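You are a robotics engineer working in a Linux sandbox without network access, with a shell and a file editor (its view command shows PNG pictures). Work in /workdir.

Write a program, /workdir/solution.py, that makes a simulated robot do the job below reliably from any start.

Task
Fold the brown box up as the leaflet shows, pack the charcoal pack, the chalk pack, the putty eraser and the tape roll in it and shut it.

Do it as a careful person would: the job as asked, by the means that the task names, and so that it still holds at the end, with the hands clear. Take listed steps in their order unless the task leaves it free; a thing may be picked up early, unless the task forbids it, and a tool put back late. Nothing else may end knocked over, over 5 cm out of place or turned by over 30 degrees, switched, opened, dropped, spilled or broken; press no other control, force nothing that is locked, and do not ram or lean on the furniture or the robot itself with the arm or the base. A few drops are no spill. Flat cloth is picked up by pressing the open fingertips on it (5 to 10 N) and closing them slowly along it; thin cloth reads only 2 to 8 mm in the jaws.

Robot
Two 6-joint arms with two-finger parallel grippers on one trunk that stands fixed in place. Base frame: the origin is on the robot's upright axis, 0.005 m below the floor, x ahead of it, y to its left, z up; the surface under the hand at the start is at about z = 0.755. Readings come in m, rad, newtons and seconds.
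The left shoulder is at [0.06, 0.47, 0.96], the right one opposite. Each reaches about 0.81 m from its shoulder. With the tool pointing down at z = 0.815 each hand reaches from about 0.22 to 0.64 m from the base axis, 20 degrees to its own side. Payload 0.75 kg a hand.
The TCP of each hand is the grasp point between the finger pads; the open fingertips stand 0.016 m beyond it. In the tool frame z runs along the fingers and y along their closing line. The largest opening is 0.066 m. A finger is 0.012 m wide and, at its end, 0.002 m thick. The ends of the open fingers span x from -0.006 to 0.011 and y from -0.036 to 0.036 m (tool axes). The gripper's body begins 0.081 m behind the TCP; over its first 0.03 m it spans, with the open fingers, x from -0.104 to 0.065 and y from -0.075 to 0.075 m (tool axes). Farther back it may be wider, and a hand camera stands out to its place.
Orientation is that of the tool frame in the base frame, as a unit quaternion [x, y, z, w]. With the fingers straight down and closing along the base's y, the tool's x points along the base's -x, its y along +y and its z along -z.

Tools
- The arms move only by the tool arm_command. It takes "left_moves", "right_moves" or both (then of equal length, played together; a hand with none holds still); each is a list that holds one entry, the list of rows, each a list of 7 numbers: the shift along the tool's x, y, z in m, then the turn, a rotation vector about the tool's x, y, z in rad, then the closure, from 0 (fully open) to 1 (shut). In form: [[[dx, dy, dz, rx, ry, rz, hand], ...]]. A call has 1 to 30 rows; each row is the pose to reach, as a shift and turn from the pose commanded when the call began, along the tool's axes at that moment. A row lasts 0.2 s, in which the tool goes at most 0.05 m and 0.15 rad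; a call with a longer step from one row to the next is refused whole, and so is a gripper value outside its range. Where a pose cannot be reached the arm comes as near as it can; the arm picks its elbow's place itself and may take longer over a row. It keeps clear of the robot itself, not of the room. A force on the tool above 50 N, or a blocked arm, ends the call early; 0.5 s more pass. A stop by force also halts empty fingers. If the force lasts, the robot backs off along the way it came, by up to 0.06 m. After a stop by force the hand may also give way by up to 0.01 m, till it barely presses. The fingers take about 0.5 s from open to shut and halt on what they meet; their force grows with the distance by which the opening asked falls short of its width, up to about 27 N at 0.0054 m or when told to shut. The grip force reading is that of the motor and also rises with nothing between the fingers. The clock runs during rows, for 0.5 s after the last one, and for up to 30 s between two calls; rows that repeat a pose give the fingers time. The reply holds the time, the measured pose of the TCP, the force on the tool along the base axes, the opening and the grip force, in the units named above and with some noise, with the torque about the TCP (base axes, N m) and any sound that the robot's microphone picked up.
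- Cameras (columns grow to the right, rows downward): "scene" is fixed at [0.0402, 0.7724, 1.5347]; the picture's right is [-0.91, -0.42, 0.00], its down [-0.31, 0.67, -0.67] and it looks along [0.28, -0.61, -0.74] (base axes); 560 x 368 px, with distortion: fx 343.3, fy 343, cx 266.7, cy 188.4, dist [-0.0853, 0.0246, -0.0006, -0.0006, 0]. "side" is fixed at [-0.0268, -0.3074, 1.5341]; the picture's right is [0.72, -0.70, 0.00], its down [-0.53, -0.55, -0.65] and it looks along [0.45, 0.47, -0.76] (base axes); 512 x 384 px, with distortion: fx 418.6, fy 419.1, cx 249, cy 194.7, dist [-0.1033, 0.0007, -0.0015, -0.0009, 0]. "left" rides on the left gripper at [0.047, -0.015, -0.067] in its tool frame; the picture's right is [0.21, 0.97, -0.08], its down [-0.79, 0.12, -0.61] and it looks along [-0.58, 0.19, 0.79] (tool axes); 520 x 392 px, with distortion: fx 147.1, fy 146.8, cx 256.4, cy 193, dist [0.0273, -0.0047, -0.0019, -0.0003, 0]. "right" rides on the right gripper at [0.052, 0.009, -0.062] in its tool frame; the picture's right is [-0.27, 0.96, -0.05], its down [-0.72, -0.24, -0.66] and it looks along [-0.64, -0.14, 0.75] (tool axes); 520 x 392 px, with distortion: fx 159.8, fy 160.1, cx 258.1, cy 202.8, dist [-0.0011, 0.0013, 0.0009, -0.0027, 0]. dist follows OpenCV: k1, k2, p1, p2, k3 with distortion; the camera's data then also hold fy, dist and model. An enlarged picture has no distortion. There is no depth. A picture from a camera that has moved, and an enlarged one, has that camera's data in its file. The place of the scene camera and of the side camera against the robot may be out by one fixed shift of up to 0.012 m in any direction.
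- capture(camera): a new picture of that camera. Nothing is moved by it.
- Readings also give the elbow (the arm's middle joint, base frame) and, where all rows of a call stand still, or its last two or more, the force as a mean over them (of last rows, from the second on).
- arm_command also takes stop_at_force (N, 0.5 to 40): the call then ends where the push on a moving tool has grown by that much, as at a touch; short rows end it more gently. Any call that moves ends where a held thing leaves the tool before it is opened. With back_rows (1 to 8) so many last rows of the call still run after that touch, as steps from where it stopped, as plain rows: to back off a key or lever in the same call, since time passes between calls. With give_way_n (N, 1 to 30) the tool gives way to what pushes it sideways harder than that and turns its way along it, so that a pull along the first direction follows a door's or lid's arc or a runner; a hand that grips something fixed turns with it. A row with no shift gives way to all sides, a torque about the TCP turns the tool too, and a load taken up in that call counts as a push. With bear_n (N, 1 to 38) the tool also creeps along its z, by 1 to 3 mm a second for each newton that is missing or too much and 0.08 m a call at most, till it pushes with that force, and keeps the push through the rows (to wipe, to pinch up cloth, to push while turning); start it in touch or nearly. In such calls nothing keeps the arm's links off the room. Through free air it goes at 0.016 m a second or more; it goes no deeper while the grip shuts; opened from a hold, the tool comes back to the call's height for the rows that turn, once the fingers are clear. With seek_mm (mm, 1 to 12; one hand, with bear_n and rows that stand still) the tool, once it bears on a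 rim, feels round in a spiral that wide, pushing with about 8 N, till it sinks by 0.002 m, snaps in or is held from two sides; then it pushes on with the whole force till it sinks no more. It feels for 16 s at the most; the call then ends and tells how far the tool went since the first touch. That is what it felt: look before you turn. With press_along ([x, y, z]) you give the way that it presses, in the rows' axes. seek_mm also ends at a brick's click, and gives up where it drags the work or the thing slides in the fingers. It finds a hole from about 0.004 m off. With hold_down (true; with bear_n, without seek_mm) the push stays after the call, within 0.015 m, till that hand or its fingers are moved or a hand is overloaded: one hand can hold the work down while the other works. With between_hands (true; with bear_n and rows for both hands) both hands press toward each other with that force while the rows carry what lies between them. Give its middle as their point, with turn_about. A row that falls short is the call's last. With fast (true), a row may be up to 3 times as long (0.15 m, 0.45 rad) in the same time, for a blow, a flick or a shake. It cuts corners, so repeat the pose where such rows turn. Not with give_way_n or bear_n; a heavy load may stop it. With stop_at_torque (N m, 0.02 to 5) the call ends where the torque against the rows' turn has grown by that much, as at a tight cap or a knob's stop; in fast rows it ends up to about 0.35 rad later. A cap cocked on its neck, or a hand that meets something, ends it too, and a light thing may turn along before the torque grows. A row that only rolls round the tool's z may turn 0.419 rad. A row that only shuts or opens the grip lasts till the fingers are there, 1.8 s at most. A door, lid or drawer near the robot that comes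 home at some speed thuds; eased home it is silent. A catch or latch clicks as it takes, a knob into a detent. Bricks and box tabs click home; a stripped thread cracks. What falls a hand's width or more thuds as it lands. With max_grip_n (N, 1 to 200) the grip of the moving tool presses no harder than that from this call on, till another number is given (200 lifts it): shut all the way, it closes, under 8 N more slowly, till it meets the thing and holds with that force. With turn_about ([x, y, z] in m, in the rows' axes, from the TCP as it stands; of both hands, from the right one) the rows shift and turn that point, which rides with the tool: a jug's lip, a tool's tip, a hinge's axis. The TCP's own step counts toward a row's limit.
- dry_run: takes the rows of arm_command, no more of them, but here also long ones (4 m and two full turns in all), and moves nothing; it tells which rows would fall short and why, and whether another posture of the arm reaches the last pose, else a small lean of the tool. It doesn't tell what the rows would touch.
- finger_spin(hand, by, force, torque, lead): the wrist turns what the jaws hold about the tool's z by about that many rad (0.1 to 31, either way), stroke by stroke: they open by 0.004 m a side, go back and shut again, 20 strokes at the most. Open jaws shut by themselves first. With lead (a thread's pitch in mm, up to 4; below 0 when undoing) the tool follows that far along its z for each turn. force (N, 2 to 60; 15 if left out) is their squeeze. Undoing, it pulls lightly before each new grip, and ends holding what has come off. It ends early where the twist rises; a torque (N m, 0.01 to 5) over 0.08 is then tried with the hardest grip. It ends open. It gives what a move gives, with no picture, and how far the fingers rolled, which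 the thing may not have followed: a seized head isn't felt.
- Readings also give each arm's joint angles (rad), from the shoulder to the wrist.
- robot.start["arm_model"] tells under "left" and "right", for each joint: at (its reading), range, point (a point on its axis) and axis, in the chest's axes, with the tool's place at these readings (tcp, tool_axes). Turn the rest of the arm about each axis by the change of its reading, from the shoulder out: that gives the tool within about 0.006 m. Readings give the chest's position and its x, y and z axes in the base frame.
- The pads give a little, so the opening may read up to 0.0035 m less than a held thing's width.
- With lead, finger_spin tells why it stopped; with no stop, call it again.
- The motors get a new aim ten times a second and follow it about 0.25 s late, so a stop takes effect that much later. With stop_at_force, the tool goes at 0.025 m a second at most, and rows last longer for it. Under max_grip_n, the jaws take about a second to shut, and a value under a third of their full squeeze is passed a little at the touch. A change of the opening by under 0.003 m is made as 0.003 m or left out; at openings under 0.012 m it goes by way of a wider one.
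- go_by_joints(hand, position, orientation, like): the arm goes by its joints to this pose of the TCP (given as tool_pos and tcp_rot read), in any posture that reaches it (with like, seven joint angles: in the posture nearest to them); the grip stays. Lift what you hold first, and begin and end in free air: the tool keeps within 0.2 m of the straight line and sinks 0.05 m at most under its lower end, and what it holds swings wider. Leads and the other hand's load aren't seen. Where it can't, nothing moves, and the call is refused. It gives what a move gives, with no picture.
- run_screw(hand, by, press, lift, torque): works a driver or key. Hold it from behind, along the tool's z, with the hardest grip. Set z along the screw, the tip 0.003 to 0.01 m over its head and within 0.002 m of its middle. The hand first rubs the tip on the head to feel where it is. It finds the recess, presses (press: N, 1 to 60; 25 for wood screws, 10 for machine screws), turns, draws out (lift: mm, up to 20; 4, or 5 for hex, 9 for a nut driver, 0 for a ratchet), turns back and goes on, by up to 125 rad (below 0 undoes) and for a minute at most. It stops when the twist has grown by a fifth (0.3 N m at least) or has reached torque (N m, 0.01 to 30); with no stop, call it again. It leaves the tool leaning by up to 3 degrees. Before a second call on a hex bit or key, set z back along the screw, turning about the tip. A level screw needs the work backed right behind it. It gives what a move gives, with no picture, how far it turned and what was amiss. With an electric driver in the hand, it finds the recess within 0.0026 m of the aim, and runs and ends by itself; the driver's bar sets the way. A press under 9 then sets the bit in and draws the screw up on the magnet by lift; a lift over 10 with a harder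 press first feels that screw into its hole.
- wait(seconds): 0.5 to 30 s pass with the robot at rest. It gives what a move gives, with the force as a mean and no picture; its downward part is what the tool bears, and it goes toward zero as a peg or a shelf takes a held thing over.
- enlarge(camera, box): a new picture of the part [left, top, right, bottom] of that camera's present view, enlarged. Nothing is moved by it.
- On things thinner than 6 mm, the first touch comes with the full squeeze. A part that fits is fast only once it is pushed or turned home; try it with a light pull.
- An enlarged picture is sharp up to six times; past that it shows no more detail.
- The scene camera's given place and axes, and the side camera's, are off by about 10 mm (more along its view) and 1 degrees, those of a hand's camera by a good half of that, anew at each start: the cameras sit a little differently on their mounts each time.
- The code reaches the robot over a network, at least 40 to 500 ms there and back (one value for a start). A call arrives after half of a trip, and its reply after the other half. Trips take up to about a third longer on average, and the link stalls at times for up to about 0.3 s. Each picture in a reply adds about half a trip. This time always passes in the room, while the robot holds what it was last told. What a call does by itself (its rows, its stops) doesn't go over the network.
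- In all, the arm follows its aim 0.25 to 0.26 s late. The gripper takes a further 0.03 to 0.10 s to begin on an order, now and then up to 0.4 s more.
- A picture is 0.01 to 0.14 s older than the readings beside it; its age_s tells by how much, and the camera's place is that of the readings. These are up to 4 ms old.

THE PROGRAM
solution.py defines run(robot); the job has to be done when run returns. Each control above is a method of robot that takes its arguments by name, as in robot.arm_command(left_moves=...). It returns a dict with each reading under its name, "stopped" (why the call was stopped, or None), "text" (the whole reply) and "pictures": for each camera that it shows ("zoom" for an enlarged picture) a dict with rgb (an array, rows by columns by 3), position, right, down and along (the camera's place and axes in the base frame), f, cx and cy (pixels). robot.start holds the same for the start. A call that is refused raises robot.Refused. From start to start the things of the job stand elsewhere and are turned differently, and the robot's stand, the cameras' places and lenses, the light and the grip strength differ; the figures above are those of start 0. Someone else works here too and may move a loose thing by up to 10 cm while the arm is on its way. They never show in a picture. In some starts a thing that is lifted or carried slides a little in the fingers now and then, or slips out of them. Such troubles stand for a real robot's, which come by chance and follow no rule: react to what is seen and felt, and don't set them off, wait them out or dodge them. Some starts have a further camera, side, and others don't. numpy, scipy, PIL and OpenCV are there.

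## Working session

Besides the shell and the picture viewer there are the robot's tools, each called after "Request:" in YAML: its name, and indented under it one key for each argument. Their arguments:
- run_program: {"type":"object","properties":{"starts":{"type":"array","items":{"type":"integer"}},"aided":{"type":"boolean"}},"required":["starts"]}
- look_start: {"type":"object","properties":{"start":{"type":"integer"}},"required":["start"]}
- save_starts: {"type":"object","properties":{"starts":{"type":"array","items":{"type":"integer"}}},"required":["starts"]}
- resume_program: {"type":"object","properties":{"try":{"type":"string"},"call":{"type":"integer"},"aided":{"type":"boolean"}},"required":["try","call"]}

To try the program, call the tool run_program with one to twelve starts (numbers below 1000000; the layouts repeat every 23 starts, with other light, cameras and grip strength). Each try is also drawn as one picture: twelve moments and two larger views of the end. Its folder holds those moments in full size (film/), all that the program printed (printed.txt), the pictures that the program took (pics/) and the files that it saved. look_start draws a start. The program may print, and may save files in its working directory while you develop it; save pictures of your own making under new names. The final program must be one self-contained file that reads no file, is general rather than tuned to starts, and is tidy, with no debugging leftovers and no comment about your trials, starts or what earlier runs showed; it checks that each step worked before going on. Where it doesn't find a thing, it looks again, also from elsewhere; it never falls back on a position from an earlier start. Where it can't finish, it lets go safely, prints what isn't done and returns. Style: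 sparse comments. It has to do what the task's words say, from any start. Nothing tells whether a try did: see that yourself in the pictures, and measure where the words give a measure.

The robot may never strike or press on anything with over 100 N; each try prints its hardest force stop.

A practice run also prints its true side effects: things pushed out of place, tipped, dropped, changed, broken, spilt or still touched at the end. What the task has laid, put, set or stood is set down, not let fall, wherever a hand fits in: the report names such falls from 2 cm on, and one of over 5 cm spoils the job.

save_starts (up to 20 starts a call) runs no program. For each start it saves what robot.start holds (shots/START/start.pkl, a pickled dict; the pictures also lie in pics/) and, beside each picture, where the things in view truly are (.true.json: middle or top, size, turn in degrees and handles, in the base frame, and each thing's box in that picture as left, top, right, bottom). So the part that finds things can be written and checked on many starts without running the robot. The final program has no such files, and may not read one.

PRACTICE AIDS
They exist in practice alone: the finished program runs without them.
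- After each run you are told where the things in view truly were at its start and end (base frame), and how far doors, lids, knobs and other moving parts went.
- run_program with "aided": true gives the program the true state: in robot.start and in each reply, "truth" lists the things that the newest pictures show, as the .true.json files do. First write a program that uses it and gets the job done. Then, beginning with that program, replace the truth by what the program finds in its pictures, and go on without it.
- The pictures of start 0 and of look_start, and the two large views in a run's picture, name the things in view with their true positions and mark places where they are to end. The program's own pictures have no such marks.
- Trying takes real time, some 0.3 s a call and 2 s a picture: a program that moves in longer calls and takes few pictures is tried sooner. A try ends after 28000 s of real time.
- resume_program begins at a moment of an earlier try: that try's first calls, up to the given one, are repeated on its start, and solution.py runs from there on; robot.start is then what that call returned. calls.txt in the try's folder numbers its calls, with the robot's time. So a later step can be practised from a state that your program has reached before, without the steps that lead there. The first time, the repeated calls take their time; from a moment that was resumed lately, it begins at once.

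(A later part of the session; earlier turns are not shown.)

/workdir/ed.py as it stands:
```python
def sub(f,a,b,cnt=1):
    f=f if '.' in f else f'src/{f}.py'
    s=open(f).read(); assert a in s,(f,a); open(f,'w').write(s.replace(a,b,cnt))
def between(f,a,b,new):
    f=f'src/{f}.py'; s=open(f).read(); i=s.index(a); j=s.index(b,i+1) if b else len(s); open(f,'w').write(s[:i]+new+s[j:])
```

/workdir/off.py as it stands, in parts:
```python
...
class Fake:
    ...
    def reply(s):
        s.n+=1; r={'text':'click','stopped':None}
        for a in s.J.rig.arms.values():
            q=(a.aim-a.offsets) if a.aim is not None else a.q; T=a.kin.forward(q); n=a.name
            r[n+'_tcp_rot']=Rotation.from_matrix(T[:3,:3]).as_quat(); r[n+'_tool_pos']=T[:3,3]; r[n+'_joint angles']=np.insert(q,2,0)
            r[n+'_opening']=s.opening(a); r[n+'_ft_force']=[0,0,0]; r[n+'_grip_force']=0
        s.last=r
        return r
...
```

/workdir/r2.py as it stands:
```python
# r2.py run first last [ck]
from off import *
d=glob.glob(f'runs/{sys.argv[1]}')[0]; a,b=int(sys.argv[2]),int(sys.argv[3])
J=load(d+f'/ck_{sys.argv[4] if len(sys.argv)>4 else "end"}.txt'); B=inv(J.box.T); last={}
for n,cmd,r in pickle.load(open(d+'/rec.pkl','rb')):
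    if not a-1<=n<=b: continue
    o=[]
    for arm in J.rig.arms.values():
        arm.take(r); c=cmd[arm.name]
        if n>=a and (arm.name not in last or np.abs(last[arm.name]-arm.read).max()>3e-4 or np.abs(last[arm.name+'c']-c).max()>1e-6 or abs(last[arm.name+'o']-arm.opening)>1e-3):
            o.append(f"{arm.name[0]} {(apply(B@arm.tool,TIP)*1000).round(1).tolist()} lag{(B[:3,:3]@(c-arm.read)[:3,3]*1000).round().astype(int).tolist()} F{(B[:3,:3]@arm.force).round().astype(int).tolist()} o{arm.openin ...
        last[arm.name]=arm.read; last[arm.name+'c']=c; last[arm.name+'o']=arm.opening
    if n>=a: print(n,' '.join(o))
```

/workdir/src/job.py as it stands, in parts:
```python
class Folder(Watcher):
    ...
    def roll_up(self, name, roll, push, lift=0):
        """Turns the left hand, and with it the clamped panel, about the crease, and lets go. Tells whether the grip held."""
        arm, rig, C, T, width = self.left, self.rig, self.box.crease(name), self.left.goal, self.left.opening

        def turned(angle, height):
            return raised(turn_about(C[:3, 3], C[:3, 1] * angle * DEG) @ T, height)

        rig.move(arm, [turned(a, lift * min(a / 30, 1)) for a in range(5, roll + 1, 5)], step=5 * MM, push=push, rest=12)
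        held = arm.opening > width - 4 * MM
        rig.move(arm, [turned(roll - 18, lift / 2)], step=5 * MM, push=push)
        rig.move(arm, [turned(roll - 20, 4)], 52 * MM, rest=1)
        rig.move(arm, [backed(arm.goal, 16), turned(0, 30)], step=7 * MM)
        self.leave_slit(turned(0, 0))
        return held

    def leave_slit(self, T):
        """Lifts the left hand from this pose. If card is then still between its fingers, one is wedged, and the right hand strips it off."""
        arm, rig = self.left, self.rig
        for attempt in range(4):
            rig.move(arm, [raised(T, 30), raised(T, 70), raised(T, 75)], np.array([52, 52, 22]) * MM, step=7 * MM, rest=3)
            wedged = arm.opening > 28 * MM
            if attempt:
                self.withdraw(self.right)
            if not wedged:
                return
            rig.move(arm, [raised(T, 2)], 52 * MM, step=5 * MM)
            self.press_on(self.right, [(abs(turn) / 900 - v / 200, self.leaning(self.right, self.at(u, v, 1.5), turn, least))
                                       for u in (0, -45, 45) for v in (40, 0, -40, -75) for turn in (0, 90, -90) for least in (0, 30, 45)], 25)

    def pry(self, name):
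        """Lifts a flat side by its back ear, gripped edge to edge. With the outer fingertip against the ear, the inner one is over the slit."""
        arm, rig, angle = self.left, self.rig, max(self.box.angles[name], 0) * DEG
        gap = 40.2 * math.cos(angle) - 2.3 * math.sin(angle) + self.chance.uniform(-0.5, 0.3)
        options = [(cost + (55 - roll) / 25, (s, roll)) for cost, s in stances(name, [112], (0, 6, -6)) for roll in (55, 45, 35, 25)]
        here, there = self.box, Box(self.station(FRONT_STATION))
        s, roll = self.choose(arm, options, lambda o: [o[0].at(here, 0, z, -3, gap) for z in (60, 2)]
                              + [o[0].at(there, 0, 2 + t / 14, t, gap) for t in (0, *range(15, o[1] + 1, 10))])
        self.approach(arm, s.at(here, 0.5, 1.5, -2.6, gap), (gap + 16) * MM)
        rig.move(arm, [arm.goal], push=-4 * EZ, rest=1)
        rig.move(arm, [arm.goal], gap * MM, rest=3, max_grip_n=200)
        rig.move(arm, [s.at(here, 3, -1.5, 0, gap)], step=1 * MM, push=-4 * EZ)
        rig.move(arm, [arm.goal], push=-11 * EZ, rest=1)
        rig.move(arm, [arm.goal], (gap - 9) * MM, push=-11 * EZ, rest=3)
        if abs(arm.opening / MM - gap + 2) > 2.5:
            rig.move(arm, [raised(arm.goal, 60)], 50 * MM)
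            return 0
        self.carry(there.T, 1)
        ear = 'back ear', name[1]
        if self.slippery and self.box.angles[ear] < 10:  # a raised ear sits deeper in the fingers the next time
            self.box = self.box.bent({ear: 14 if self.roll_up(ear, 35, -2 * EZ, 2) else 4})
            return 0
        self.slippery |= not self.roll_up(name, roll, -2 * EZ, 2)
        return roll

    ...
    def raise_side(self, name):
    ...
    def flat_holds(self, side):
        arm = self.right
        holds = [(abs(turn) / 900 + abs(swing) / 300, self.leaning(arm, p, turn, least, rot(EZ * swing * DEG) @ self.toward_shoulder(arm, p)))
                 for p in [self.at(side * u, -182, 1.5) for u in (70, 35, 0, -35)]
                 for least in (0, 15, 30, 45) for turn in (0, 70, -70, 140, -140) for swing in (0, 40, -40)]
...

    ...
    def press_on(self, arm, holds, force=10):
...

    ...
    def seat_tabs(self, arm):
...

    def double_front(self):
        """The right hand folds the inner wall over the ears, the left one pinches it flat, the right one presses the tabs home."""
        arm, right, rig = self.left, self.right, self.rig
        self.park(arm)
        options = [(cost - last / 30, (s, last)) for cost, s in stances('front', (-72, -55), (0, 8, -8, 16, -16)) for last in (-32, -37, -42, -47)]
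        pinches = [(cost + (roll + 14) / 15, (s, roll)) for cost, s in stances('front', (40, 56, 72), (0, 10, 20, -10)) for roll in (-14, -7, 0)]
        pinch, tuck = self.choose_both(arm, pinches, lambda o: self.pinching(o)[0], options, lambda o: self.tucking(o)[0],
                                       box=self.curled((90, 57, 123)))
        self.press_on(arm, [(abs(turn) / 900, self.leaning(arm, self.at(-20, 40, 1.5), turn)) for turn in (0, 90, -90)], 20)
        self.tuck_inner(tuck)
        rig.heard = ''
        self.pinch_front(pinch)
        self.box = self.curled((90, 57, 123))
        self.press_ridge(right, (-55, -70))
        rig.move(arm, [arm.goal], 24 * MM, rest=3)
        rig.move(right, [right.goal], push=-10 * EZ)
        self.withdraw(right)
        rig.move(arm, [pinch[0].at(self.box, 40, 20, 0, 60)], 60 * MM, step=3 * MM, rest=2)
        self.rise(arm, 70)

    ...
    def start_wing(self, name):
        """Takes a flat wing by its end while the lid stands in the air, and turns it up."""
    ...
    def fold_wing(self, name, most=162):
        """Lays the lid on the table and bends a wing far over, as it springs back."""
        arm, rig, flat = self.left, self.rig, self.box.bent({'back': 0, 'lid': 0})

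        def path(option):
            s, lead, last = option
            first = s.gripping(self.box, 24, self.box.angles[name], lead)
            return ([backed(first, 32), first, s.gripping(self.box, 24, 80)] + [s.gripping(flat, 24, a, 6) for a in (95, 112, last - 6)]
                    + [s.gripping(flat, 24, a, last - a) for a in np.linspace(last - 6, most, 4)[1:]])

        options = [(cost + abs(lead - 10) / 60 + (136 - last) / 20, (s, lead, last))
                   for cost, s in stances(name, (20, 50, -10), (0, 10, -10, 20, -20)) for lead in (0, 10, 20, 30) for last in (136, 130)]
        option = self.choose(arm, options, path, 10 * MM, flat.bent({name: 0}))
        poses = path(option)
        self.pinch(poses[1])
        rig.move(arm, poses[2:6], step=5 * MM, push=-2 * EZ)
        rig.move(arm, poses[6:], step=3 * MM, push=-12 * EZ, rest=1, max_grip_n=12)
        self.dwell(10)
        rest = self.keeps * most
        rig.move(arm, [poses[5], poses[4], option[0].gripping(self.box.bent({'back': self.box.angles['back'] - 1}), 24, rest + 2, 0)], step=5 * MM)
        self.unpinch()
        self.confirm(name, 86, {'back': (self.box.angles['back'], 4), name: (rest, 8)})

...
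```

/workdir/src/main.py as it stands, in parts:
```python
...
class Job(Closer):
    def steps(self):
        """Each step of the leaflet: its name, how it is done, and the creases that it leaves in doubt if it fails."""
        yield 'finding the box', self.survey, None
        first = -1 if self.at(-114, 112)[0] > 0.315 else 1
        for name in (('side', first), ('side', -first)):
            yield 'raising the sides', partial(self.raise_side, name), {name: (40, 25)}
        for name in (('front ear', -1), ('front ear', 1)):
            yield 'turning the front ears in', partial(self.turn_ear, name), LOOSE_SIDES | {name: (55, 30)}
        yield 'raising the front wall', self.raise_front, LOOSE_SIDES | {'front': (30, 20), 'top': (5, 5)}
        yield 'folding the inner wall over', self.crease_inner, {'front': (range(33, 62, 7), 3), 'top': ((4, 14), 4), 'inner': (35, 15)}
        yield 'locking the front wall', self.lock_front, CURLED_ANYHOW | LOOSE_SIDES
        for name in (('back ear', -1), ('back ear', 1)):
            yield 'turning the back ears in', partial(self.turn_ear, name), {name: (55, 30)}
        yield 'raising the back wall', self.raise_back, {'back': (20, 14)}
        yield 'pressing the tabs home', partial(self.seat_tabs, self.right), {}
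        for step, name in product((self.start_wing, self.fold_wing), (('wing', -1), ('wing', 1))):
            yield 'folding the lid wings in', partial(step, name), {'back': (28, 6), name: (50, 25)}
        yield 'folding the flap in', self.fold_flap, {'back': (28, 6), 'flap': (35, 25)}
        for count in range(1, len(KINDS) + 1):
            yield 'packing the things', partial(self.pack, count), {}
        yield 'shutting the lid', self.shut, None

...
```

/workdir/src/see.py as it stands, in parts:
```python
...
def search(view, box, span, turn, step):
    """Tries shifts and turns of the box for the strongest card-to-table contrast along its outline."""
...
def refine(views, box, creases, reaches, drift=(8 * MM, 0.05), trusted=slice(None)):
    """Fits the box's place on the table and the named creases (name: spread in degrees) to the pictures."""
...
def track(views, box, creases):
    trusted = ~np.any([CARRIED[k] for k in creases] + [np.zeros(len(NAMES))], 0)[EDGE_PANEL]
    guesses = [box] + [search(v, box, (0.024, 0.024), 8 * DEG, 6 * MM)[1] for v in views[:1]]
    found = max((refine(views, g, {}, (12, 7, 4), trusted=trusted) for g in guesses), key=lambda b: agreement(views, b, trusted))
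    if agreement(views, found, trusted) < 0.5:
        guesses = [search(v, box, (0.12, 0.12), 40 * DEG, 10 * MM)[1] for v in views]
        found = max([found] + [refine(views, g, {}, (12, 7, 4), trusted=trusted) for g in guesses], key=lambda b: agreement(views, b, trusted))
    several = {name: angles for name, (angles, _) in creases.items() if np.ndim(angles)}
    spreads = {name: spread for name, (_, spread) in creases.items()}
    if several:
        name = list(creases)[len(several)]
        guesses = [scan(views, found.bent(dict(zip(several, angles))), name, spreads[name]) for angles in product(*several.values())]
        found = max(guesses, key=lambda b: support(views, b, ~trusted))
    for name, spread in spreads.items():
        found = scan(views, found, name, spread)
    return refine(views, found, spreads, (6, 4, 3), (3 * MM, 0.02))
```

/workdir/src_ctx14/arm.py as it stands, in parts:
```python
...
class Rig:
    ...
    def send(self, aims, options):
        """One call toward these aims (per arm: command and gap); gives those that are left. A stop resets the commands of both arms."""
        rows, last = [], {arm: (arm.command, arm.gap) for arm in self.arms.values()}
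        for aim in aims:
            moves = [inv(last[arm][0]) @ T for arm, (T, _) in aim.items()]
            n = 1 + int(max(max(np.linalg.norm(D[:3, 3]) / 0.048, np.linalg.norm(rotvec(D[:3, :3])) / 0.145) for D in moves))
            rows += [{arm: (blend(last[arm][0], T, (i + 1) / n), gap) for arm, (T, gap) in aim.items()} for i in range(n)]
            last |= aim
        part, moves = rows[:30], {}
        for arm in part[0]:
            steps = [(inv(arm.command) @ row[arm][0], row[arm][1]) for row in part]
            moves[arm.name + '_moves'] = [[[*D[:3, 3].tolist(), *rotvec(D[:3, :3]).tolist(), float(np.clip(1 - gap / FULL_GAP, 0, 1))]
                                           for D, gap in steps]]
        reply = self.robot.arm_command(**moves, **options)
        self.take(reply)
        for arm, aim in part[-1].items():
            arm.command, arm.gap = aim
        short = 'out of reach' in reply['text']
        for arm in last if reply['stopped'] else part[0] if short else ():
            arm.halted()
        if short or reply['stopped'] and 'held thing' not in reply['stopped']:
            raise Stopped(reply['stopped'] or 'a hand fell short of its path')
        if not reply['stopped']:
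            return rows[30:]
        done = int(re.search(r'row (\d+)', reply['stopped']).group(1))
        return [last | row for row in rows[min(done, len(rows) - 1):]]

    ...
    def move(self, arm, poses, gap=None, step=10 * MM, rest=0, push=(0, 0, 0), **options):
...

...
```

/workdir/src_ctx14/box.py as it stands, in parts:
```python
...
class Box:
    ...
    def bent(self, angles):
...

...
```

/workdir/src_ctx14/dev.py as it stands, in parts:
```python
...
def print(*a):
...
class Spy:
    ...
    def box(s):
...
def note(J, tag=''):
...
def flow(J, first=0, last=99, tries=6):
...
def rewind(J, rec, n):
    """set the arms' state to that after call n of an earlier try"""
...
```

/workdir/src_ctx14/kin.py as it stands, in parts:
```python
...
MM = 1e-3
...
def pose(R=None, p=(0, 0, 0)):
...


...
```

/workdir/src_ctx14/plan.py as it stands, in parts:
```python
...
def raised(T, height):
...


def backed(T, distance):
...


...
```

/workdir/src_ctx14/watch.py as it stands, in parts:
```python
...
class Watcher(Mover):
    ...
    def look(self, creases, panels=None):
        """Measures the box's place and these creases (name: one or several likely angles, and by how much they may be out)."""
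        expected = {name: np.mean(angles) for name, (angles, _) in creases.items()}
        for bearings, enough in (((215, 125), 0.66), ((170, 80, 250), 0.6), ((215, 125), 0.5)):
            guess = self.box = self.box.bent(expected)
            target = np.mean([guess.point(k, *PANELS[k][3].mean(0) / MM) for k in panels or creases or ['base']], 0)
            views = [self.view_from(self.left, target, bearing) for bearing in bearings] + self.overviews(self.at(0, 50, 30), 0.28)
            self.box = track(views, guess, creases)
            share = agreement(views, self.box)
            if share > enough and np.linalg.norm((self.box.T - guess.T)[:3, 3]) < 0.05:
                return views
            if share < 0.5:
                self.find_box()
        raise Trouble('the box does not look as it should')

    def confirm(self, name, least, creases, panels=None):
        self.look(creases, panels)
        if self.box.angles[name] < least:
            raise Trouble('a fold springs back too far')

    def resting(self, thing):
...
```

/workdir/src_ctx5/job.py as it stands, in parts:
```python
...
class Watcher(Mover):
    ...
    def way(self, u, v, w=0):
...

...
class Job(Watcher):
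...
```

View /workdir/v/m.png

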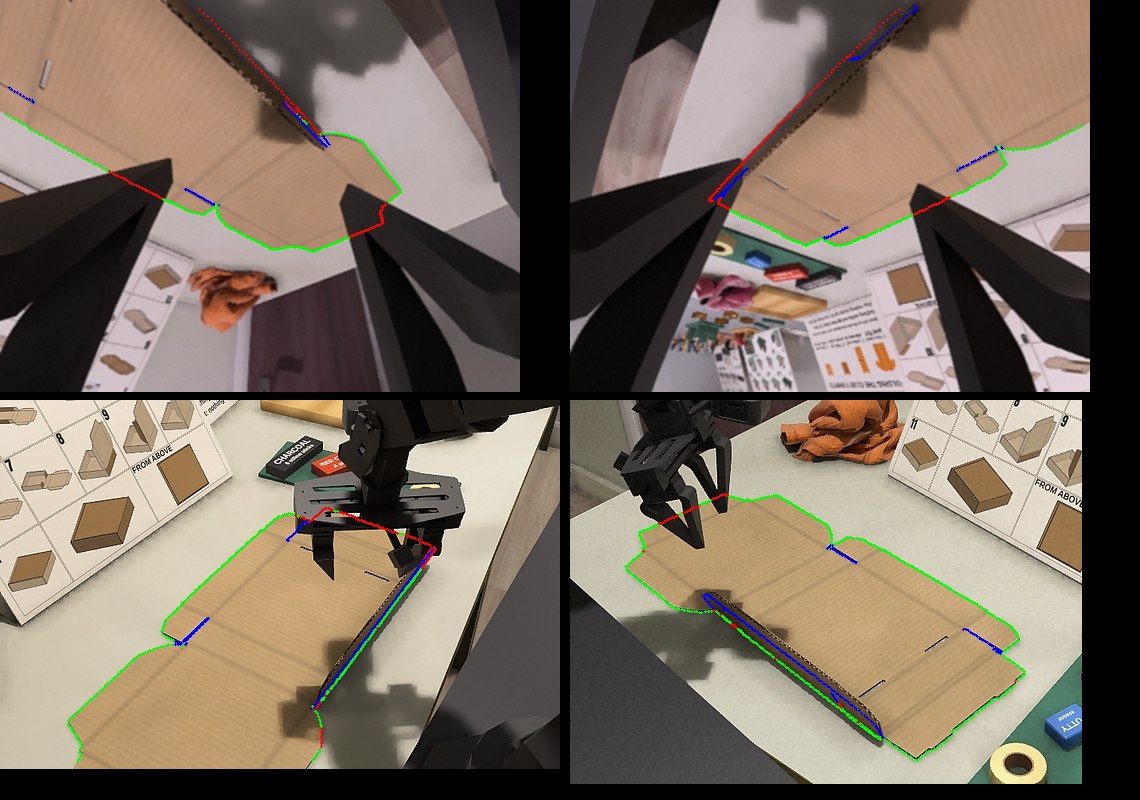

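```bash
cd /workdir && cat > /tmp/e.py <<'EOF'
from ed import *
sub('see',"return refine(views, found, spreads, (6, 4, 3), (3 * MM, 0.02))","return refine(views, found, spreads, (4, 4, 3), (3 * MM, 0.02))")
sub('watch',"""    def confirm(self, name, least, creases, panels=None):
        self.look(creases, panels)
""","""    def confirm(self, name, least, creases, panels=None):
        if self.left.slipped:
            creases[name] = ((self.box.angles[name] + creases[name][0]) / 2, 25)
        self.look(creases, panels)
""")
sub('watch',"""        expected = {name: np.mean(angles) for name, (angles, _) in creases.items()}
""","""        expected, self.left.slipped = {name: np.mean(angles) for name, (angles, _) in creases.items()}, False
""")
sub('arm',"""        done = int(re.search(r'row (\\d+)', reply['stopped']).group(1))
""","""        for arm in part[0]:
            arm.slipped = True
        done = int(re.search(r'row (\\d+)', reply['stopped']).group(1))
""")
EOF
PYTHONPATH=. python3 /tmp/e.py; sed -n 1,50p src/arm.py; python3 t28.py new '090_*' '095_*' | cut -c1-170;  python3 t28.py new '101_*' | cut -c1-170; python3 r2.py 101_start204 1062 1073 11 | cut -c1-70
```

```text
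class Trouble(Exception):
    pass


class Stopped(Trouble):
    pass


class OutOfReach(Trouble):
    pass


def small(x):
    return pose(rot(x[3:6]), x[:3])


FULL_GAP = 65.9 * MM
TIP = np.array([2.5, 0, 16]) * MM


class Arm:
    """Plans in true poses. Sag and friction of the soft joints are fed forward."""
    SAG = np.array([0, 3.15, 1.8, 17, 12, 0]) * 1e-3
    DRY = np.array([2.9, 9.5, 8, 3.4, 4.6, 4.2]) * 1e-3
    LOADED = np.array([0, 1.4, 0, 0, 0, 0]) * 1e-3
    STIFFNESS = np.array([43, 265, 227, 78, 37, 10.4])
    load, adrift = np.zeros((0, 3)), False

    def __init__(self, name, start):
        self.name = name
        self.kin = Kinematics(start['arm_model'][name], start['chest position'])
        self.offsets, self.mount = np.zeros(6), np.zeros(6)
        self.way, self.trim = np.zeros(6), np.zeros(6)
        self.shoulder_bias, self.preload, self.push = np.zeros(2), np.zeros(6), np.zeros(3)
        self.command = self.aim = None
        self.take(start)
        self.gap = self.opening
        self.camera = apply(inv(self.read) @ Camera(start['pictures'][name]).T, -12 * MM * EZ)

    def take(self, reply):
        n = self.name
        self.read = pose(Rotation.from_quat(reply[n + '_tcp_rot']).as_matrix(), reply[n + '_tool_pos'])
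        self.q = np.delete(reply[n + '_joint angles'], 2)
        self.opening = reply[n + '_opening']
        self.force = np.array(reply[n + '_ft_force'])

    def correction(self, q):
        return self.kin.forward(q + self.offsets) @ inv(self.kin.forward(q))
296 s:1.0/1 fe:0.5/0 front:0.7/0 top:3.1/11 inner:3.7/11 be:0.6/0 back:0.7/0 lid:0.7/0 w:1.0/0 flap:1.3/0 pos 0.79 max 1.9
090_start151/look0158 {'s-': '38(-5)'} 1 0.71
095_start201/look0572 {'inner': '90(+9)'} 1 0.85
131 s:1.0/1 be:1.1/0 fe:0.2/0 front:0.8/0 top:3.3/3 inner:3.4/2 back:0.7/0 lid:0.6/0 w:8.9/2 flap:1.2/0 pos 0.85 max 2.5
101_start204/look1097 {'w-': '0(+63)'} 1 0.65
101_start204/look1171 {'w-': '4(+91)'} 1 0.63
101_start205/look0156 {'s-': '0(+10)'} 1 0.64
1062 r [-30.9,-75.3,42.9] lag[-3,-6,-14] F[8,10,10] o0.0 g4
1063 l [-128.0,290.8,115.9] lag[1,-3,1] F[1,3,4] o30.1 g0
1064 l [-119.3,261.1,100.9] lag[1,-3,-1] F[2,4,5] o30.1 g0
1065 l [-115.9,260.3,98.8] lag[5,0,1] F[-8,-2,5] o30.1 g0
1066 l [-119.0,259.7,98.8] lag[2,0,6] F[9,4,-10] o30.1 g0
1067 l [-120.4,259.7,98.7] lag[3,0,6] F[5,2,-3] o2.0 g20
1068 l [-100.9,246.2,120.5] lag[3,0,5] F[6,2,2] o0.0 g26 r [-30.2,-76.
1069 l [-79.8,244.0,122.9] lag[4,-1,4] F[-11,-3,1] o0.0 g26 r [-30.4,-
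1071 l [-97.9,244.9,120.6] lag[3,0,10] F[12,2,-4] o0.0 g26 r [-30.4,-7
1072 l [-97.7,244.7,120.7] lag[3,0,10] F[12,3,-4] o25.9 g0
1073 l [-99.8,269.0,147.3] lag[5,1,12] F[0,-1,-9] o25.9 g0
```

```bash
cd /workdir && cat > /tmp/e.py <<'EOF'
from ed import *
sub('arm',"    load, adrift = np.zeros((0, 3)), False","    load, adrift, slipped = np.zeros((0, 3)), False, False")
EOF
PYTHONPATH=. python3 /tmp/e.py; python3 r2.py 101_start204 1145 1156 13 | cut -c1-70;  python3 r2.py 101_start204 1104 1112 13 | cut -c1-70; grep -n CHECKPOINT runs/101_start204/log.txt | sed -n 11,14p; python3 ov.py 101_start204/look1097.pkl t
```

```text
1145 l [-141.3,249.8,106.7] lag[1,0,0] F[4,-4,6] o30.1 g0 r [-133.5,-4
1146 l [-136.6,248.6,110.4] lag[4,-4,6] F[-4,1,-11] o30.1 g0
1147 l [-140.7,250.1,108.1] lag[0,1,0] F[3,-2,6] o30.1 g0
1148 l [-113.9,262.2,94.4] lag[4,-2,1] F[-6,4,7] o30.1 g0
1149 l [-113.1,262.3,94.1] lag[3,-2,1] F[-4,1,3] o4.7 g21
1150 l [-94.8,257.5,103.4] lag[3,-1,7] F[4,-2,0] o0.0 g26 r [-133.5,-4
1151 l [-71.9,287.7,16.5] lag[5,1,5] F[-17,2,4] o0.0 g26 r [-134.5,-41
1152 l [-62.2,287.5,0.2] lag[7,1,0] F[-2,-2,13] o0.0 g26
1154 l [-86.7,255.1,111.3] lag[3,-1,15] F[11,-5,-6] o0.0 g26
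1155 l [-87.2,255.6,111.8] lag[3,-2,15] F[5,-2,-6] o25.9 g0
1156 l [-81.0,231.9,138.7] lag[4,-3,18] F[-1,2,-8] o25.9 g0
1104 l [121.3,294.0,115.8] lag[2,0,8] F[-27,-8,2] o30.1 g0
1105 l [121.4,295.8,113.6] lag[2,3,8] F[-27,-9,2] o30.1 g0
1106 l [118.1,264.6,95.7] lag[5,0,28] F[29,7,-7] o30.1 g0
1107 l [118.3,264.1,96.2] lag[5,0,28] F[18,4,0] o2.0 g21
1108 l [78.7,251.0,119.2] lag[4,2,25] F[22,3,-6] o2.2 g21
1110 l [96.9,250.0,119.5] lag[3,0,9] F[-21,-5,2] o2.2 g20
1111 l [96.8,250.2,119.3] lag[3,0,9] F[-6,0,2] o25.9 g0
1112 l [99.1,280.8,142.3] lag[1,1,7] F[-21,-6,1] o25.9 g0
69:CHECKPOINT 10 call 1043
70:CHECKPOINT 11 call 1057
73:CHECKPOINT 12 call 1097
75:CHECKPOINT 13 call 1128
front=89 top=92 inner=97 back=32 lid=-3 s-=90 fe-=89 be-=85 s+=90 fe+=89 be+=86 [0.58, 0.83, 0.57, 0.75]
```

View /workdir/v/m.png

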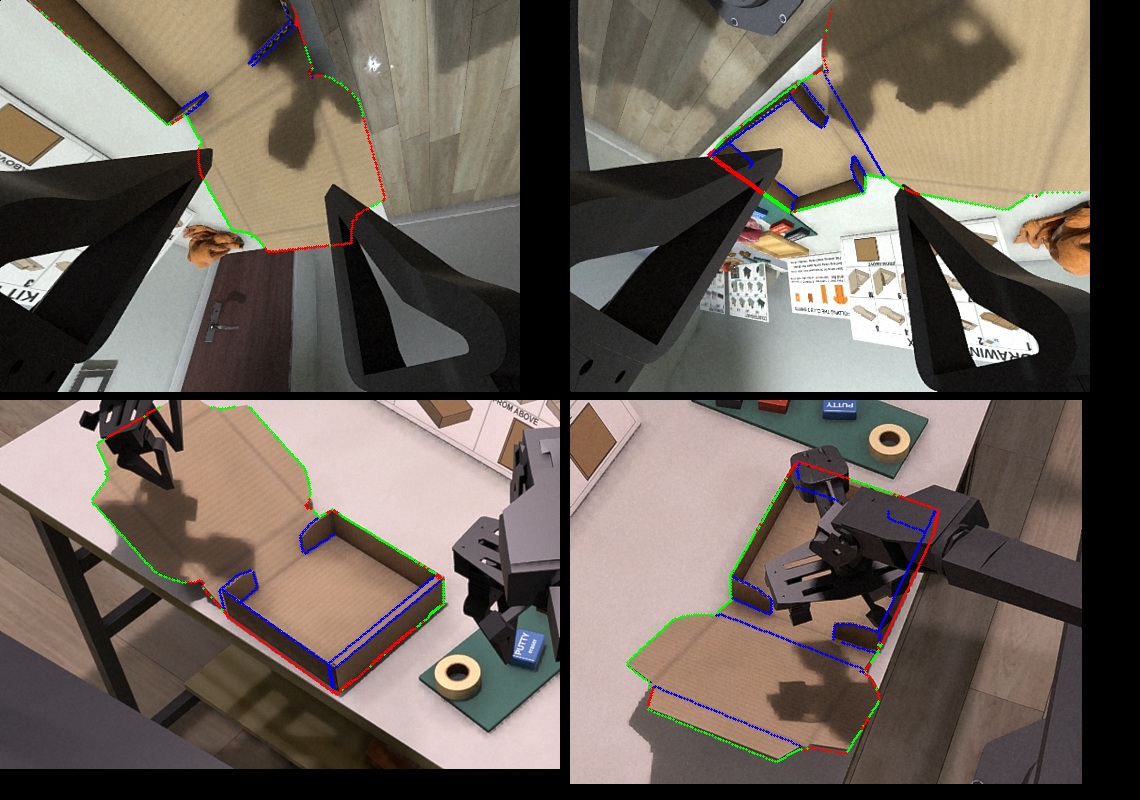

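```bash
cd /workdir && cat > /tmp/e.py <<'EOF'
from ed import *
sub('job',"""    def double_front(self):""","""    def secure_front(self):
        self.seat_tabs(self.right)
        self.look({})

    def double_front(self):""")
sub('main',"partial(self.seat_tabs, self.right), {}","self.secure_front, {}")
sub('job',"""        arm, rig, flat = self.left, self.rig, self.box.bent({'back': 0, 'lid': 0})
""","""        if self.box.angles[name] < 35:
            self.start_wing(name)
        arm, rig, flat = self.left, self.rig, self.box.bent({'back': 0, 'lid': 0})
""")
EOF
PYTHONPATH=. python3 /tmp/e.py; cat build.py; cat > src/e7.py <<'EOF'
def experiment(J,rig,L,R,spy):
    J.slippery = True; name = ('side', 1); ear = ('back ear', 1)
    J.look({name: (6, 5), ear: (13, 3)})
    choose = J.choose; ls = Folder.leave_slit; po = Folder.press_on
    def f(s, T): ls(s, T); note(J, 'left slit')
    def g(s, *a): note(J, 'WEDGED'); po(s, *a); note(J, 'pressed')
    Folder.leave_slit = f; Folder.press_on = g
    J.choose = lambda arm, options, *a, **k: choose(arm, [o for o in options if not (isinstance(o[1], tuple) and isinstance(o[1][0], Stance) and o[1][1] > 25)], *a, **k)
    for i in range(3):
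        J.pry(name); J.look({name: (10, 8), ear: (13, 3)})
    del J.choose
    flow(J, 2, 2)
EOF
python3 build.py src/e7.py 'runs/101_start201/ck_01.txt' 226
```

```text
import sys,glob,pickle,os
# build.py exp.py [checkpoint file [call]]
parts=[l.strip() for l in open('src/ORDER')]
s=''.join(open(f'src/{p}.py').read() for p in parts)
if len(sys.argv)>1:
    s+=open('src/dev.py').read()
    s+='\nCHECK=%r\n'%(open(glob.glob(sys.argv[2])[0]).read() if len(sys.argv)>2 else None)
    if len(sys.argv)>3:
        rec=[r for r in pickle.load(open(os.path.dirname(glob.glob(sys.argv[2])[0])+'/rec.pkl','rb')) if r[0]==int(sys.argv[3])]
        s+='REC=pickle.loads(%r)\n'%pickle.dumps(rec)
    s+=open(sys.argv[1]).read()
open('solution.py','w').write(s)
compile(s,'solution.py','exec')
```

Request:
resume_program:
  try: "101_start201"
  call: 226
  aided: true

```text
start 201: the program ran to its end; ended at 431 s after 1 calls; force stops 0; side effects: none; picture: runs/102_start201/film.png
truly, at the start (base frame, m): brown box middle [0.441, 0.307, 0.754], turned 4.0 degrees; charcoal pack middle [0.618, 0.036, 0.771], turned 110.0 degrees; brown box inside top [0.441, 0.309, 0.756], turned 4.0 degrees; chalk pack middle [0.548, -0.001, 0.77], turned -97.0 degrees; putty eraser middle [0.477, -0.033, 0.769], turned -158.0 degrees; tape roll middle [0.412, -0.042, 0.771], turned 166.0 degrees; narrow green board middle [0.512, -0.006, 0.757], turned -67.0 degrees; brown box left front ear middle [0.336, 0.178, 0.754], turned to -0.0 degrees (shut 90.0, open 0.0); red drape middle [0.552, -0.208, 0.771], its own corners [[0.517, -0.199, 0.753], [0.485, -0.275, 0.77], [0.637, -0.253, 0.753], [0.557, -0.117, 0.753]], 28% lying open; brown box left side middle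 [0.327, 0.299, 0.754], turned to 0.0 degrees (shut 90.0, open 0.0); brown box front wall middle [0.449, 0.188, 0.754], turned to -0.0 degrees (shut 90.0, open 0.0); brown box wall top middle [0.451, 0.163, 0.754], turned to 0.0 degrees (shut 90.0, open 0.0); brown box inner wall middle [0.453, 0.137, 0.754], turned to 0.0 degrees (shut 90.0, open 0.0); brown box left back ear middle [0.319, 0.418, 0.754], turned to 0.0 degrees (shut 90.0, open 0.0); brown box right front ear middle [0.563, 0.194, 0.754], turned to -0.0 degrees (shut 90.0, open 0.0); brown box back wall middle [0.433, 0.426, 0.754], turned to -0.0 degrees (shut 90.0, open 0.0)
truly, at the end (base frame, m): brown box middle [0.395, 0.266, 0.754], turned 0.0 degrees; charcoal pack middle [0.618, 0.036, 0.771], turned 110.0 degrees; brown box inside top [0.395, 0.268, 0.756], turned 0.0 degrees; chalk pack middle [0.548, -0.001, 0.77], turned -97.0 degrees; putty eraser middle [0.477, -0.033, 0.769], turned -158.0 degrees; tape roll middle [0.412, -0.042, 0.771], turned 166.0 degrees; box leaflet middle [0.813, 0.329, 0.885], turned -72.0 degrees; brown box right back ear middle [0.509, 0.383, 0.762], turned to 13.2 degrees (shut 90.0, open 0.0); brown box right side middle [0.509, 0.265, 0.757], turned to 6.0 degrees (shut 90.0, open 0.0); brown box right front ear middle [0.508, 0.144, 0.757], turned to 0.6 degrees (shut 90.0, open 0.0); brown box right lid wing middle [0.501, 0.502, 0.754], turned to 0.7 degrees (shut 90.0, open 0.0); brown box back wall middle [0.395, 0.386, 0.754], turned to -0.1 degrees (shut 90.0, open 0.0); brown box front wall middle [0.394, 0.147, 0.754], turned to 0.3 degrees (shut 90.0, open 0.0); brown box lid middle [0.396, 0.5, 0.754], turned to 0.1 degrees (shut 90.0, open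 0.0); brown box wall top middle [0.393, 0.121, 0.754], turned to 0.1 degrees (shut 90.0, open 0.0); brown box inner wall middle [0.393, 0.096, 0.755], turned to 0.2 degrees (shut 90.0, open 0.0)
truly, parts that move: brown box left front ear turns from 90 (shut) to 0 (open) degrees: -0 at the start, -3 to -0 on the way, -1.2 at the end; brown box left side turns from 90 (shut) to 0 (open) degrees: 0 at the start, -0.5 to 136.7 on the way, 80.7 at the end; brown box front wall turns from 90 (shut) to 0 (open) degrees: -0 at the start, -0 to 0.4 on the way, 0.3 at the end; brown box wall top turns from 90 (shut) to 0 (open) degrees: 0 at the start, 0 to 0.1 on the way, 0.1 at the end; brown box inner wall turns from 90 (shut) to 0 (open) degrees: 0 at the start, 0 to 0.2 on the way, 0.2 at the end; brown box left back ear turns from 90 (shut) to 0 (open) degrees: 0 at the start, -3.1 to 0.3 on the way, -1.1 at the end; brown box right front ear turns from 90 (shut) to 0 (open) degrees: -0 at the start, -0 to 0.7 on the way, 0.6 at the end; brown box back wall turns from 90 (shut) to 0 (open) degrees: -0 at the start, -1.1 to -0 on the way, -0.1 at the end
```

```bash
cd /workdir; cut -c1-170 runs/102_start201/log.txt
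```

```text
  #168 ! left hand out of reach, approached as far as the arm can: row 14 (row 14: the arm is stretched; short by 0.008 m and 0.052 rad)
#END GAVE UP a hand fell short of its path
CHECKPOINT end call 168
```

```bash
cd /workdir && sed -i 's/^    J.slippery = True; name/    rewind(J, REC, 226); J.slippery = True; name/' src/e7.py && python3 build.py src/e7.py 'runs/101_start201/ck_01.txt' 226
```

```text
(no output)
```

Request:
resume_program:
  try: "101_start201"
  call: 226
  aided: true

```text
start 201: the program crashed; ended at 471 s after 23 calls; force stops 0; side effects: kit box back is still touched; kit box right back ear is still touched; picture: runs/103_start201/film.png
truly, at the start (base frame, m): brown box middle [0.441, 0.307, 0.754], turned 4.0 degrees; charcoal pack middle [0.618, 0.036, 0.771], turned 110.0 degrees; brown box inside top [0.441, 0.309, 0.756], turned 4.0 degrees; chalk pack middle [0.548, -0.001, 0.77], turned -97.0 degrees; putty eraser middle [0.477, -0.033, 0.769], turned -158.0 degrees; tape roll middle [0.412, -0.042, 0.771], turned 166.0 degrees; narrow green board middle [0.512, -0.006, 0.757], turned -67.0 degrees; brown box left front ear middle [0.336, 0.178, 0.754], turned to -0.0 degrees (shut 90.0, open 0.0); red drape middle [0.552, -0.208, 0.771], its own corners [[0.517, -0.199, 0.753], [0.485, -0.275, 0.77], [0.637, -0.253, 0.753], [0.557, -0.117, 0.753]], 28% lying open; brown box left side middle [0.327, 0.299, 0.754], turned to 0.0 degrees (shut 90.0, open 0.0); brown box front wall middle [0.449, 0.188, 0.754], turned to -0.0 degrees (shut 90.0, open 0.0); brown box wall top middle [0.451, 0.163, 0.754], turned to 0.0 degrees (shut 90.0, open 0.0); brown box inner wall middle [0.453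, 0.137, 0.754], turned to 0.0 degrees (shut 90.0, open 0.0); brown box left back ear middle [0.319, 0.418, 0.754], turned to 0.0 degrees (shut 90.0, open 0.0); brown box right front ear middle [0.563, 0.194, 0.754], turned to -0.0 degrees (shut 90.0, open 0.0); brown box back wall middle [0.433, 0.426, 0.754], turned to -0.0 degrees (shut 90.0, open 0.0)
truly, at the end (base frame, m): brown box middle [0.391, 0.267, 0.756], turned -1.0 degrees; charcoal pack middle [0.618, 0.036, 0.771], turned 110.0 degrees; brown box inside top [0.391, 0.269, 0.757], turned -1.0 degrees; chalk pack middle [0.548, -0.001, 0.77], turned -97.0 degrees; putty eraser middle [0.477, -0.033, 0.769], turned -158.0 degrees; tape roll middle [0.412, -0.042, 0.771], turned 166.0 degrees; brown box right back ear middle [0.506, 0.384, 0.766], turned to 8.5 degrees (shut 90.0, open 0.0); brown box right lid wing middle [0.5, 0.502, 0.756], turned to 0.7 degrees (shut 90.0, open 0.0); brown box right side middle [0.505, 0.265, 0.76], turned to 12.1 degrees (shut 90.0, open 0.0); brown box back wall middle [0.393, 0.386, 0.757], turned to -1.1 degrees (shut 90.0, open 0.0); brown box lid middle [0.395, 0.5, 0.756], turned to -0.5 degrees (shut 90.0, open 0.0); brown box left back ear middle [0.298, 0.387, 0.779], turned to -1.1 degrees (shut 90.0, open 0.0); brown box right front ear middle [0.503, 0.143, 0.759], turned to 0.6 degrees (shut 90.0, open 0.0); brown box left side middle [0.296, 0.268, 0.778], turned to 80.5 degrees (shut 90.0, open 0.0); brown box left lid wing middle [0.291, 0.505, 0.756], turned to 0.4 degrees (shut 90.0, open 0.0); brown box lid flap middle [0.397, 0.61, 0.754], turned to 0.0 degrees (shut 90.0, open 0.0)
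truly, parts that move: brown box left front ear turns from 90 (shut) to 0 (open) degrees: -0 at the start, -0 to -0 on the way, -0 at the end; brown box left side turns from 90 (shut) to 0 (open) degrees: 0 at the start, 0 to 80.7 on the way, 80.5 at the end; brown box front wall turns from 90 (shut) to 0 (open) degrees: -0 at the start, -0 to 0.3 on the way, 0.3 at the end; brown box wall top turns from 90 (shut) to 0 (open) degrees: 0 at the start, 0 to 0.1 on the way, 0.1 at the end; brown box inner wall turns from 90 (shut) to 0 (open) degrees: 0 at the start, 0 to 0 on the way, 0 at the end; brown box left back ear turns from 90 (shut) to 0 (open) degrees: 0 at the start, -1.1 to 0 on the way, -1.1 at the end; brown box right front ear turns from 90 (shut) to 0 (open) degrees: -0 at the start, -0 to 0.6 on the way, 0.6 at the end; brown box back wall turns from 90 (shut) to 0 (open) degrees: -0 at the start, -5.8 to -0 on the way, -1.1 at the end
Traceback (most recent call last):
  File "solution.py", line 2292, in run
    checkpoint(J, 'end')
    ~~~~~~~~~~^^^^^^^^^^
  File "solution.py", line 2244, in checkpoint
    open(f'ck_{tag}.txt', 'w').write(base64.b64encode(zlib.compress(pickle.dumps(Packer.pack(K)))).decode() + f' {spy.n}')
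                                                                                 ~~~~~~~~~~~^^^
  File "solution.py", line 2253, in pack
    P(f).dump(o); return f.getvalue()
    ~~~~~~~~~^^^
AttributeError: Can't get local object 'experiment.<locals>.<lambda>'
```

```bash
cd /workdir; cut -c1-170 runs/103_start201/log.txt
```

```text
#232 LOOK [394,265] 0 d[0,1] a0.93 s+=6(-1) be+=13(-0)
#249 WEDGED l: e[0,-3,0] fz5 o52.3 | box [391,267,756] -1 t1 s-=80 s+=12 be+=8
#END GAVE UP no posture of the right arm suits this step
```

```bash
cd /workdir && cat > /tmp/e.py <<'EOF'
from ed import *
s=open('src/job.py').read()
a=s.index("            rig.move(arm, [raised(T, 2)], 52 * MM, step=5 * MM)"); b=s.index("    def pry(self")
s=s[:a]+"""            rig.move(arm, [raised(T, 10)], 52 * MM, step=5 * MM)
            self.press_on(self.right, self.flat_holds(1), 20)
            rig.move(arm, [pose(None, self.way(0, v, w) * MM) @ T for v, w in ((18, 16), (0, 20), (18, 28))], step=3 * MM)

"""+s[b:]
s=s.replace("one is wedged, and the right hand strips it off.","one is wedged and has to be worked loose.")
open('src/job.py','w').write(s)
EOF
PYTHONPATH=. python3 /tmp/e.py; sed -i 's/^    choose = J.choose;/    choose = Job.choose;/; s/^    J.choose = lambda arm, options, \*a, \*\*k: choose(arm,/    Job.choose = lambda s, arm, options, *a, **k: choose(s, arm,/; s/^    del J.choose/    Job.choose = choose/; s/range(3)/range(2)/' src/e7.py; python3 build.py src/e7.py 'runs/101_start201/ck_01.txt' 226
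```

```text
(no output)
```

Request:
resume_program:
  try: "101_start201"
  call: 226
  aided: true

```text
start 201: the program ran to its end; ended at 619 s after 88 calls; force stops 0; side effects: none; picture: runs/104_start201/film.png
truly, at the start (base frame, m): brown box middle [0.441, 0.307, 0.754], turned 4.0 degrees; charcoal pack middle [0.618, 0.036, 0.771], turned 110.0 degrees; brown box inside top [0.441, 0.309, 0.756], turned 4.0 degrees; chalk pack middle [0.548, -0.001, 0.77], turned -97.0 degrees; putty eraser middle [0.477, -0.033, 0.769], turned -158.0 degrees; tape roll middle [0.412, -0.042, 0.771], turned 166.0 degrees; narrow green board middle [0.512, -0.006, 0.757], turned -67.0 degrees; brown box left front ear middle [0.336, 0.178, 0.754], turned to -0.0 degrees (shut 90.0, open 0.0); red drape middle [0.552, -0.208, 0.771], its own corners [[0.517, -0.199, 0.753], [0.485, -0.275, 0.77], [0.637, -0.253, 0.753], [0.557, -0.117, 0.753]], 28% lying open; brown box left side middle [0.327, 0.299, 0.754], turned to 0.0 degrees (shut 90.0, open 0.0); brown box front wall middle [0.449, 0.188, 0.754], turned to -0.0 degrees (shut 90.0, open 0.0); brown box wall top middle [0.451, 0.163, 0.754], turned to 0.0 degrees (shut 90.0, open 0.0); brown box inner wall middle [0.453, 0.137, 0.754], turned to 0.0 degrees (shut 90.0, open 0.0); brown box left back ear middle [0.319, 0.418, 0.754], turned to 0.0 degrees (shut 90.0, open 0.0); brown box right front ear middle [0.563, 0.194, 0.754], turned to -0.0 degrees (shut 90.0, open 0.0); brown box back wall middle [0.433, 0.426, 0.754], turned to -0.0 degrees (shut 90.0, open 0.0)
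truly, at the end (base frame, m): brown box middle [0.406, 0.264, 0.754], turned 0.0 degrees; charcoal pack middle [0.618, 0.036, 0.771], turned 110.0 degrees; brown box inside top [0.406, 0.266, 0.756], turned 0.0 degrees; chalk pack middle [0.548, -0.001, 0.77], turned -97.0 degrees; putty eraser middle [0.477, -0.033, 0.769], turned -158.0 degrees; tape roll middle [0.412, -0.042, 0.771], turned 166.0 degrees; brown box left back ear middle [0.311, 0.383, 0.776], turned to -1.0 degrees (shut 90.0, open 0.0); brown box left side middle [0.311, 0.264, 0.777], turned to 81.1 degrees (shut 90.0, open 0.0); brown box back wall middle [0.407, 0.383, 0.754], turned to -0.0 degrees (shut 90.0, open 0.0); brown box left lid wing middle [0.303, 0.501, 0.755], turned to 1.3 degrees (shut 90.0, open 0.0); brown box lid middle [0.407, 0.497, 0.754], turned to 0.0 degrees (shut 90.0, open 0.0); brown box left front ear middle [0.31, 0.143, 0.776], turned to -1.0 degrees (shut 90.0, open 0.0); brown box right back ear middle [0.518, 0.381, 0.767], turned to 18.4 degrees (shut 90.0, open 0.0); brown box front wall middle [0.406, 0.145, 0.754], turned to 0.6 degrees (shut 90.0, open 0.0); brown box right side middle [0.52, 0.263, 0.759], turned to 13.4 degrees (shut 90.0, open 0.0); brown box wall top middle [0.406, 0.119, 0.755], turned to 1.2 degrees (shut 90.0, open 0.0)
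truly, parts that move: brown box left front ear turns from 90 (shut) to 0 (open) degrees: -0 at the start, -1.1 to -0 on the way, -1 at the end; brown box left side turns from 90 (shut) to 0 (open) degrees: 0 at the start, 0 to 131.9 on the way, 81.1 at the end; brown box front wall turns from 90 (shut) to 0 (open) degrees: -0 at the start, -0 to 2.4 on the way, 0.6 at the end; brown box wall top turns from 90 (shut) to 0 (open) degrees: 0 at the start, 0 to 5.8 on the way, 1.2 at the end; brown box inner wall turns from 90 (shut) to 0 (open) degrees: 0 at the start, 0 to 4.9 on the way, 1.3 at the end; brown box left back ear turns from 90 (shut) to 0 (open) degrees: 0 at the start, -1.1 to 0 on the way, -1 at the end; brown box right front ear turns from 90 (shut) to 0 (open) degrees: -0 at the start, -0 to 0.6 on the way, 0.1 at the end; brown box back wall turns from 90 (shut) to 0 (open) degrees: -0 at the start, -5.4 to 3.3 on the way, -0 at the end
```

```bash
cd /workdir; cut -c1-170 runs/104_start201/log.txt
```

```text
#232 LOOK [394,265] 0 d[0,1] a0.93 s+=6(-1) be+=13(-0)
#249 WEDGED l: e[1,-2,1] fz3 o51.8 | box [386,273,758] -4 t2 s-=80 s+=11 be+=10
#256 pressed l: e[1,-2,1] fz3 o51.8 r: e[3,4,-1] fz16 o0.0 | box [385,274,758] -4 t2 
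#261 left slit l: e[1,-1,-2] fz-8 o23.2 | box [407,271,801] -3 t22 back=3 lid=2 s+=30 be+=2
#275 LOOK [441,228] 17 d[1,0] a0.77 s+=13(-0) be+=6(-1)
#290 left slit l: e[1,1,2] fz-8 o22.1 | box [395,266,754] -2 t0 back=-0 lid=0 s+=13 be+=18
#296 LOOK [394,265] -2 d[0,0] a0.92 s+=13(-1) be+=18(-1)
#314 LOOK [405,263] 0 d[0,1] a0.90 s-=81(-2) be-=-1(+1)
CHECKPOINT 02 call 314
CHECKPOINT end call 314
```

```bash
cd /workdir && cat > /tmp/e.py <<'EOF'
s=open('src/job.py').read()
a=s.index("        rig.move(arm, [backed(arm.goal, 16), turned(0, 30)], step=7 * MM)"); b=s.index("    def pry(self")
s=s[:a]+"""        slanted = turned(min(roll, 35), 5)  # upright, a finger may wedge in the slit and take the card along
        for _ in range(4):
            rig.move(arm, [slanted, backed(slanted, 20), raised(backed(slanted, 20), 20), turned(0, 70), turned(0, 75)],
                     np.array([52, 52, 52, 52, 20]) * MM, step=7 * MM, rest=4, max_grip_n=8)
            if arm.opening < 21.5 * MM:
                break
        return held

"""+s[b:]
open('src/job.py','w').write(s)
EOF
PYTHONPATH=. python3 /tmp/e.py; cat > src/e7.py <<'EOF'
def experiment(J,rig,L,R,spy):
    rewind(J, REC, 226); J.slippery = True; name = ('side', 1); ear = ('back ear', 1)
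    J.look({name: (6, 5), ear: (13, 3)})
    choose = Job.choose; mv = Rig.move
    def f(s, *a, **k):
        mv(s, *a, **k)
        if k.get('max_grip_n') == 8: spy.capture(camera='left'); note(J, 'test')
    Rig.move = f
    Job.choose = lambda s, arm, options, *a, **k: choose(s, arm, [o for o in options if not (isinstance(o[1], tuple) and isinstance(o[1][0], Stance) and o[1][1] > 25)], *a, **k)
    for i in range(2):
        J.pry(name); J.look({name: (10, 8), ear: (13, 3)})
    Job.choose = choose
    print(J.pry(name)); J.look({name: (25, 10), ear: (13, 3)})
    J.raise_side(name)
EOF
python3 build.py src/e7.py 'runs/101_start201/ck_01.txt' 226
```

```text
(no output)
```

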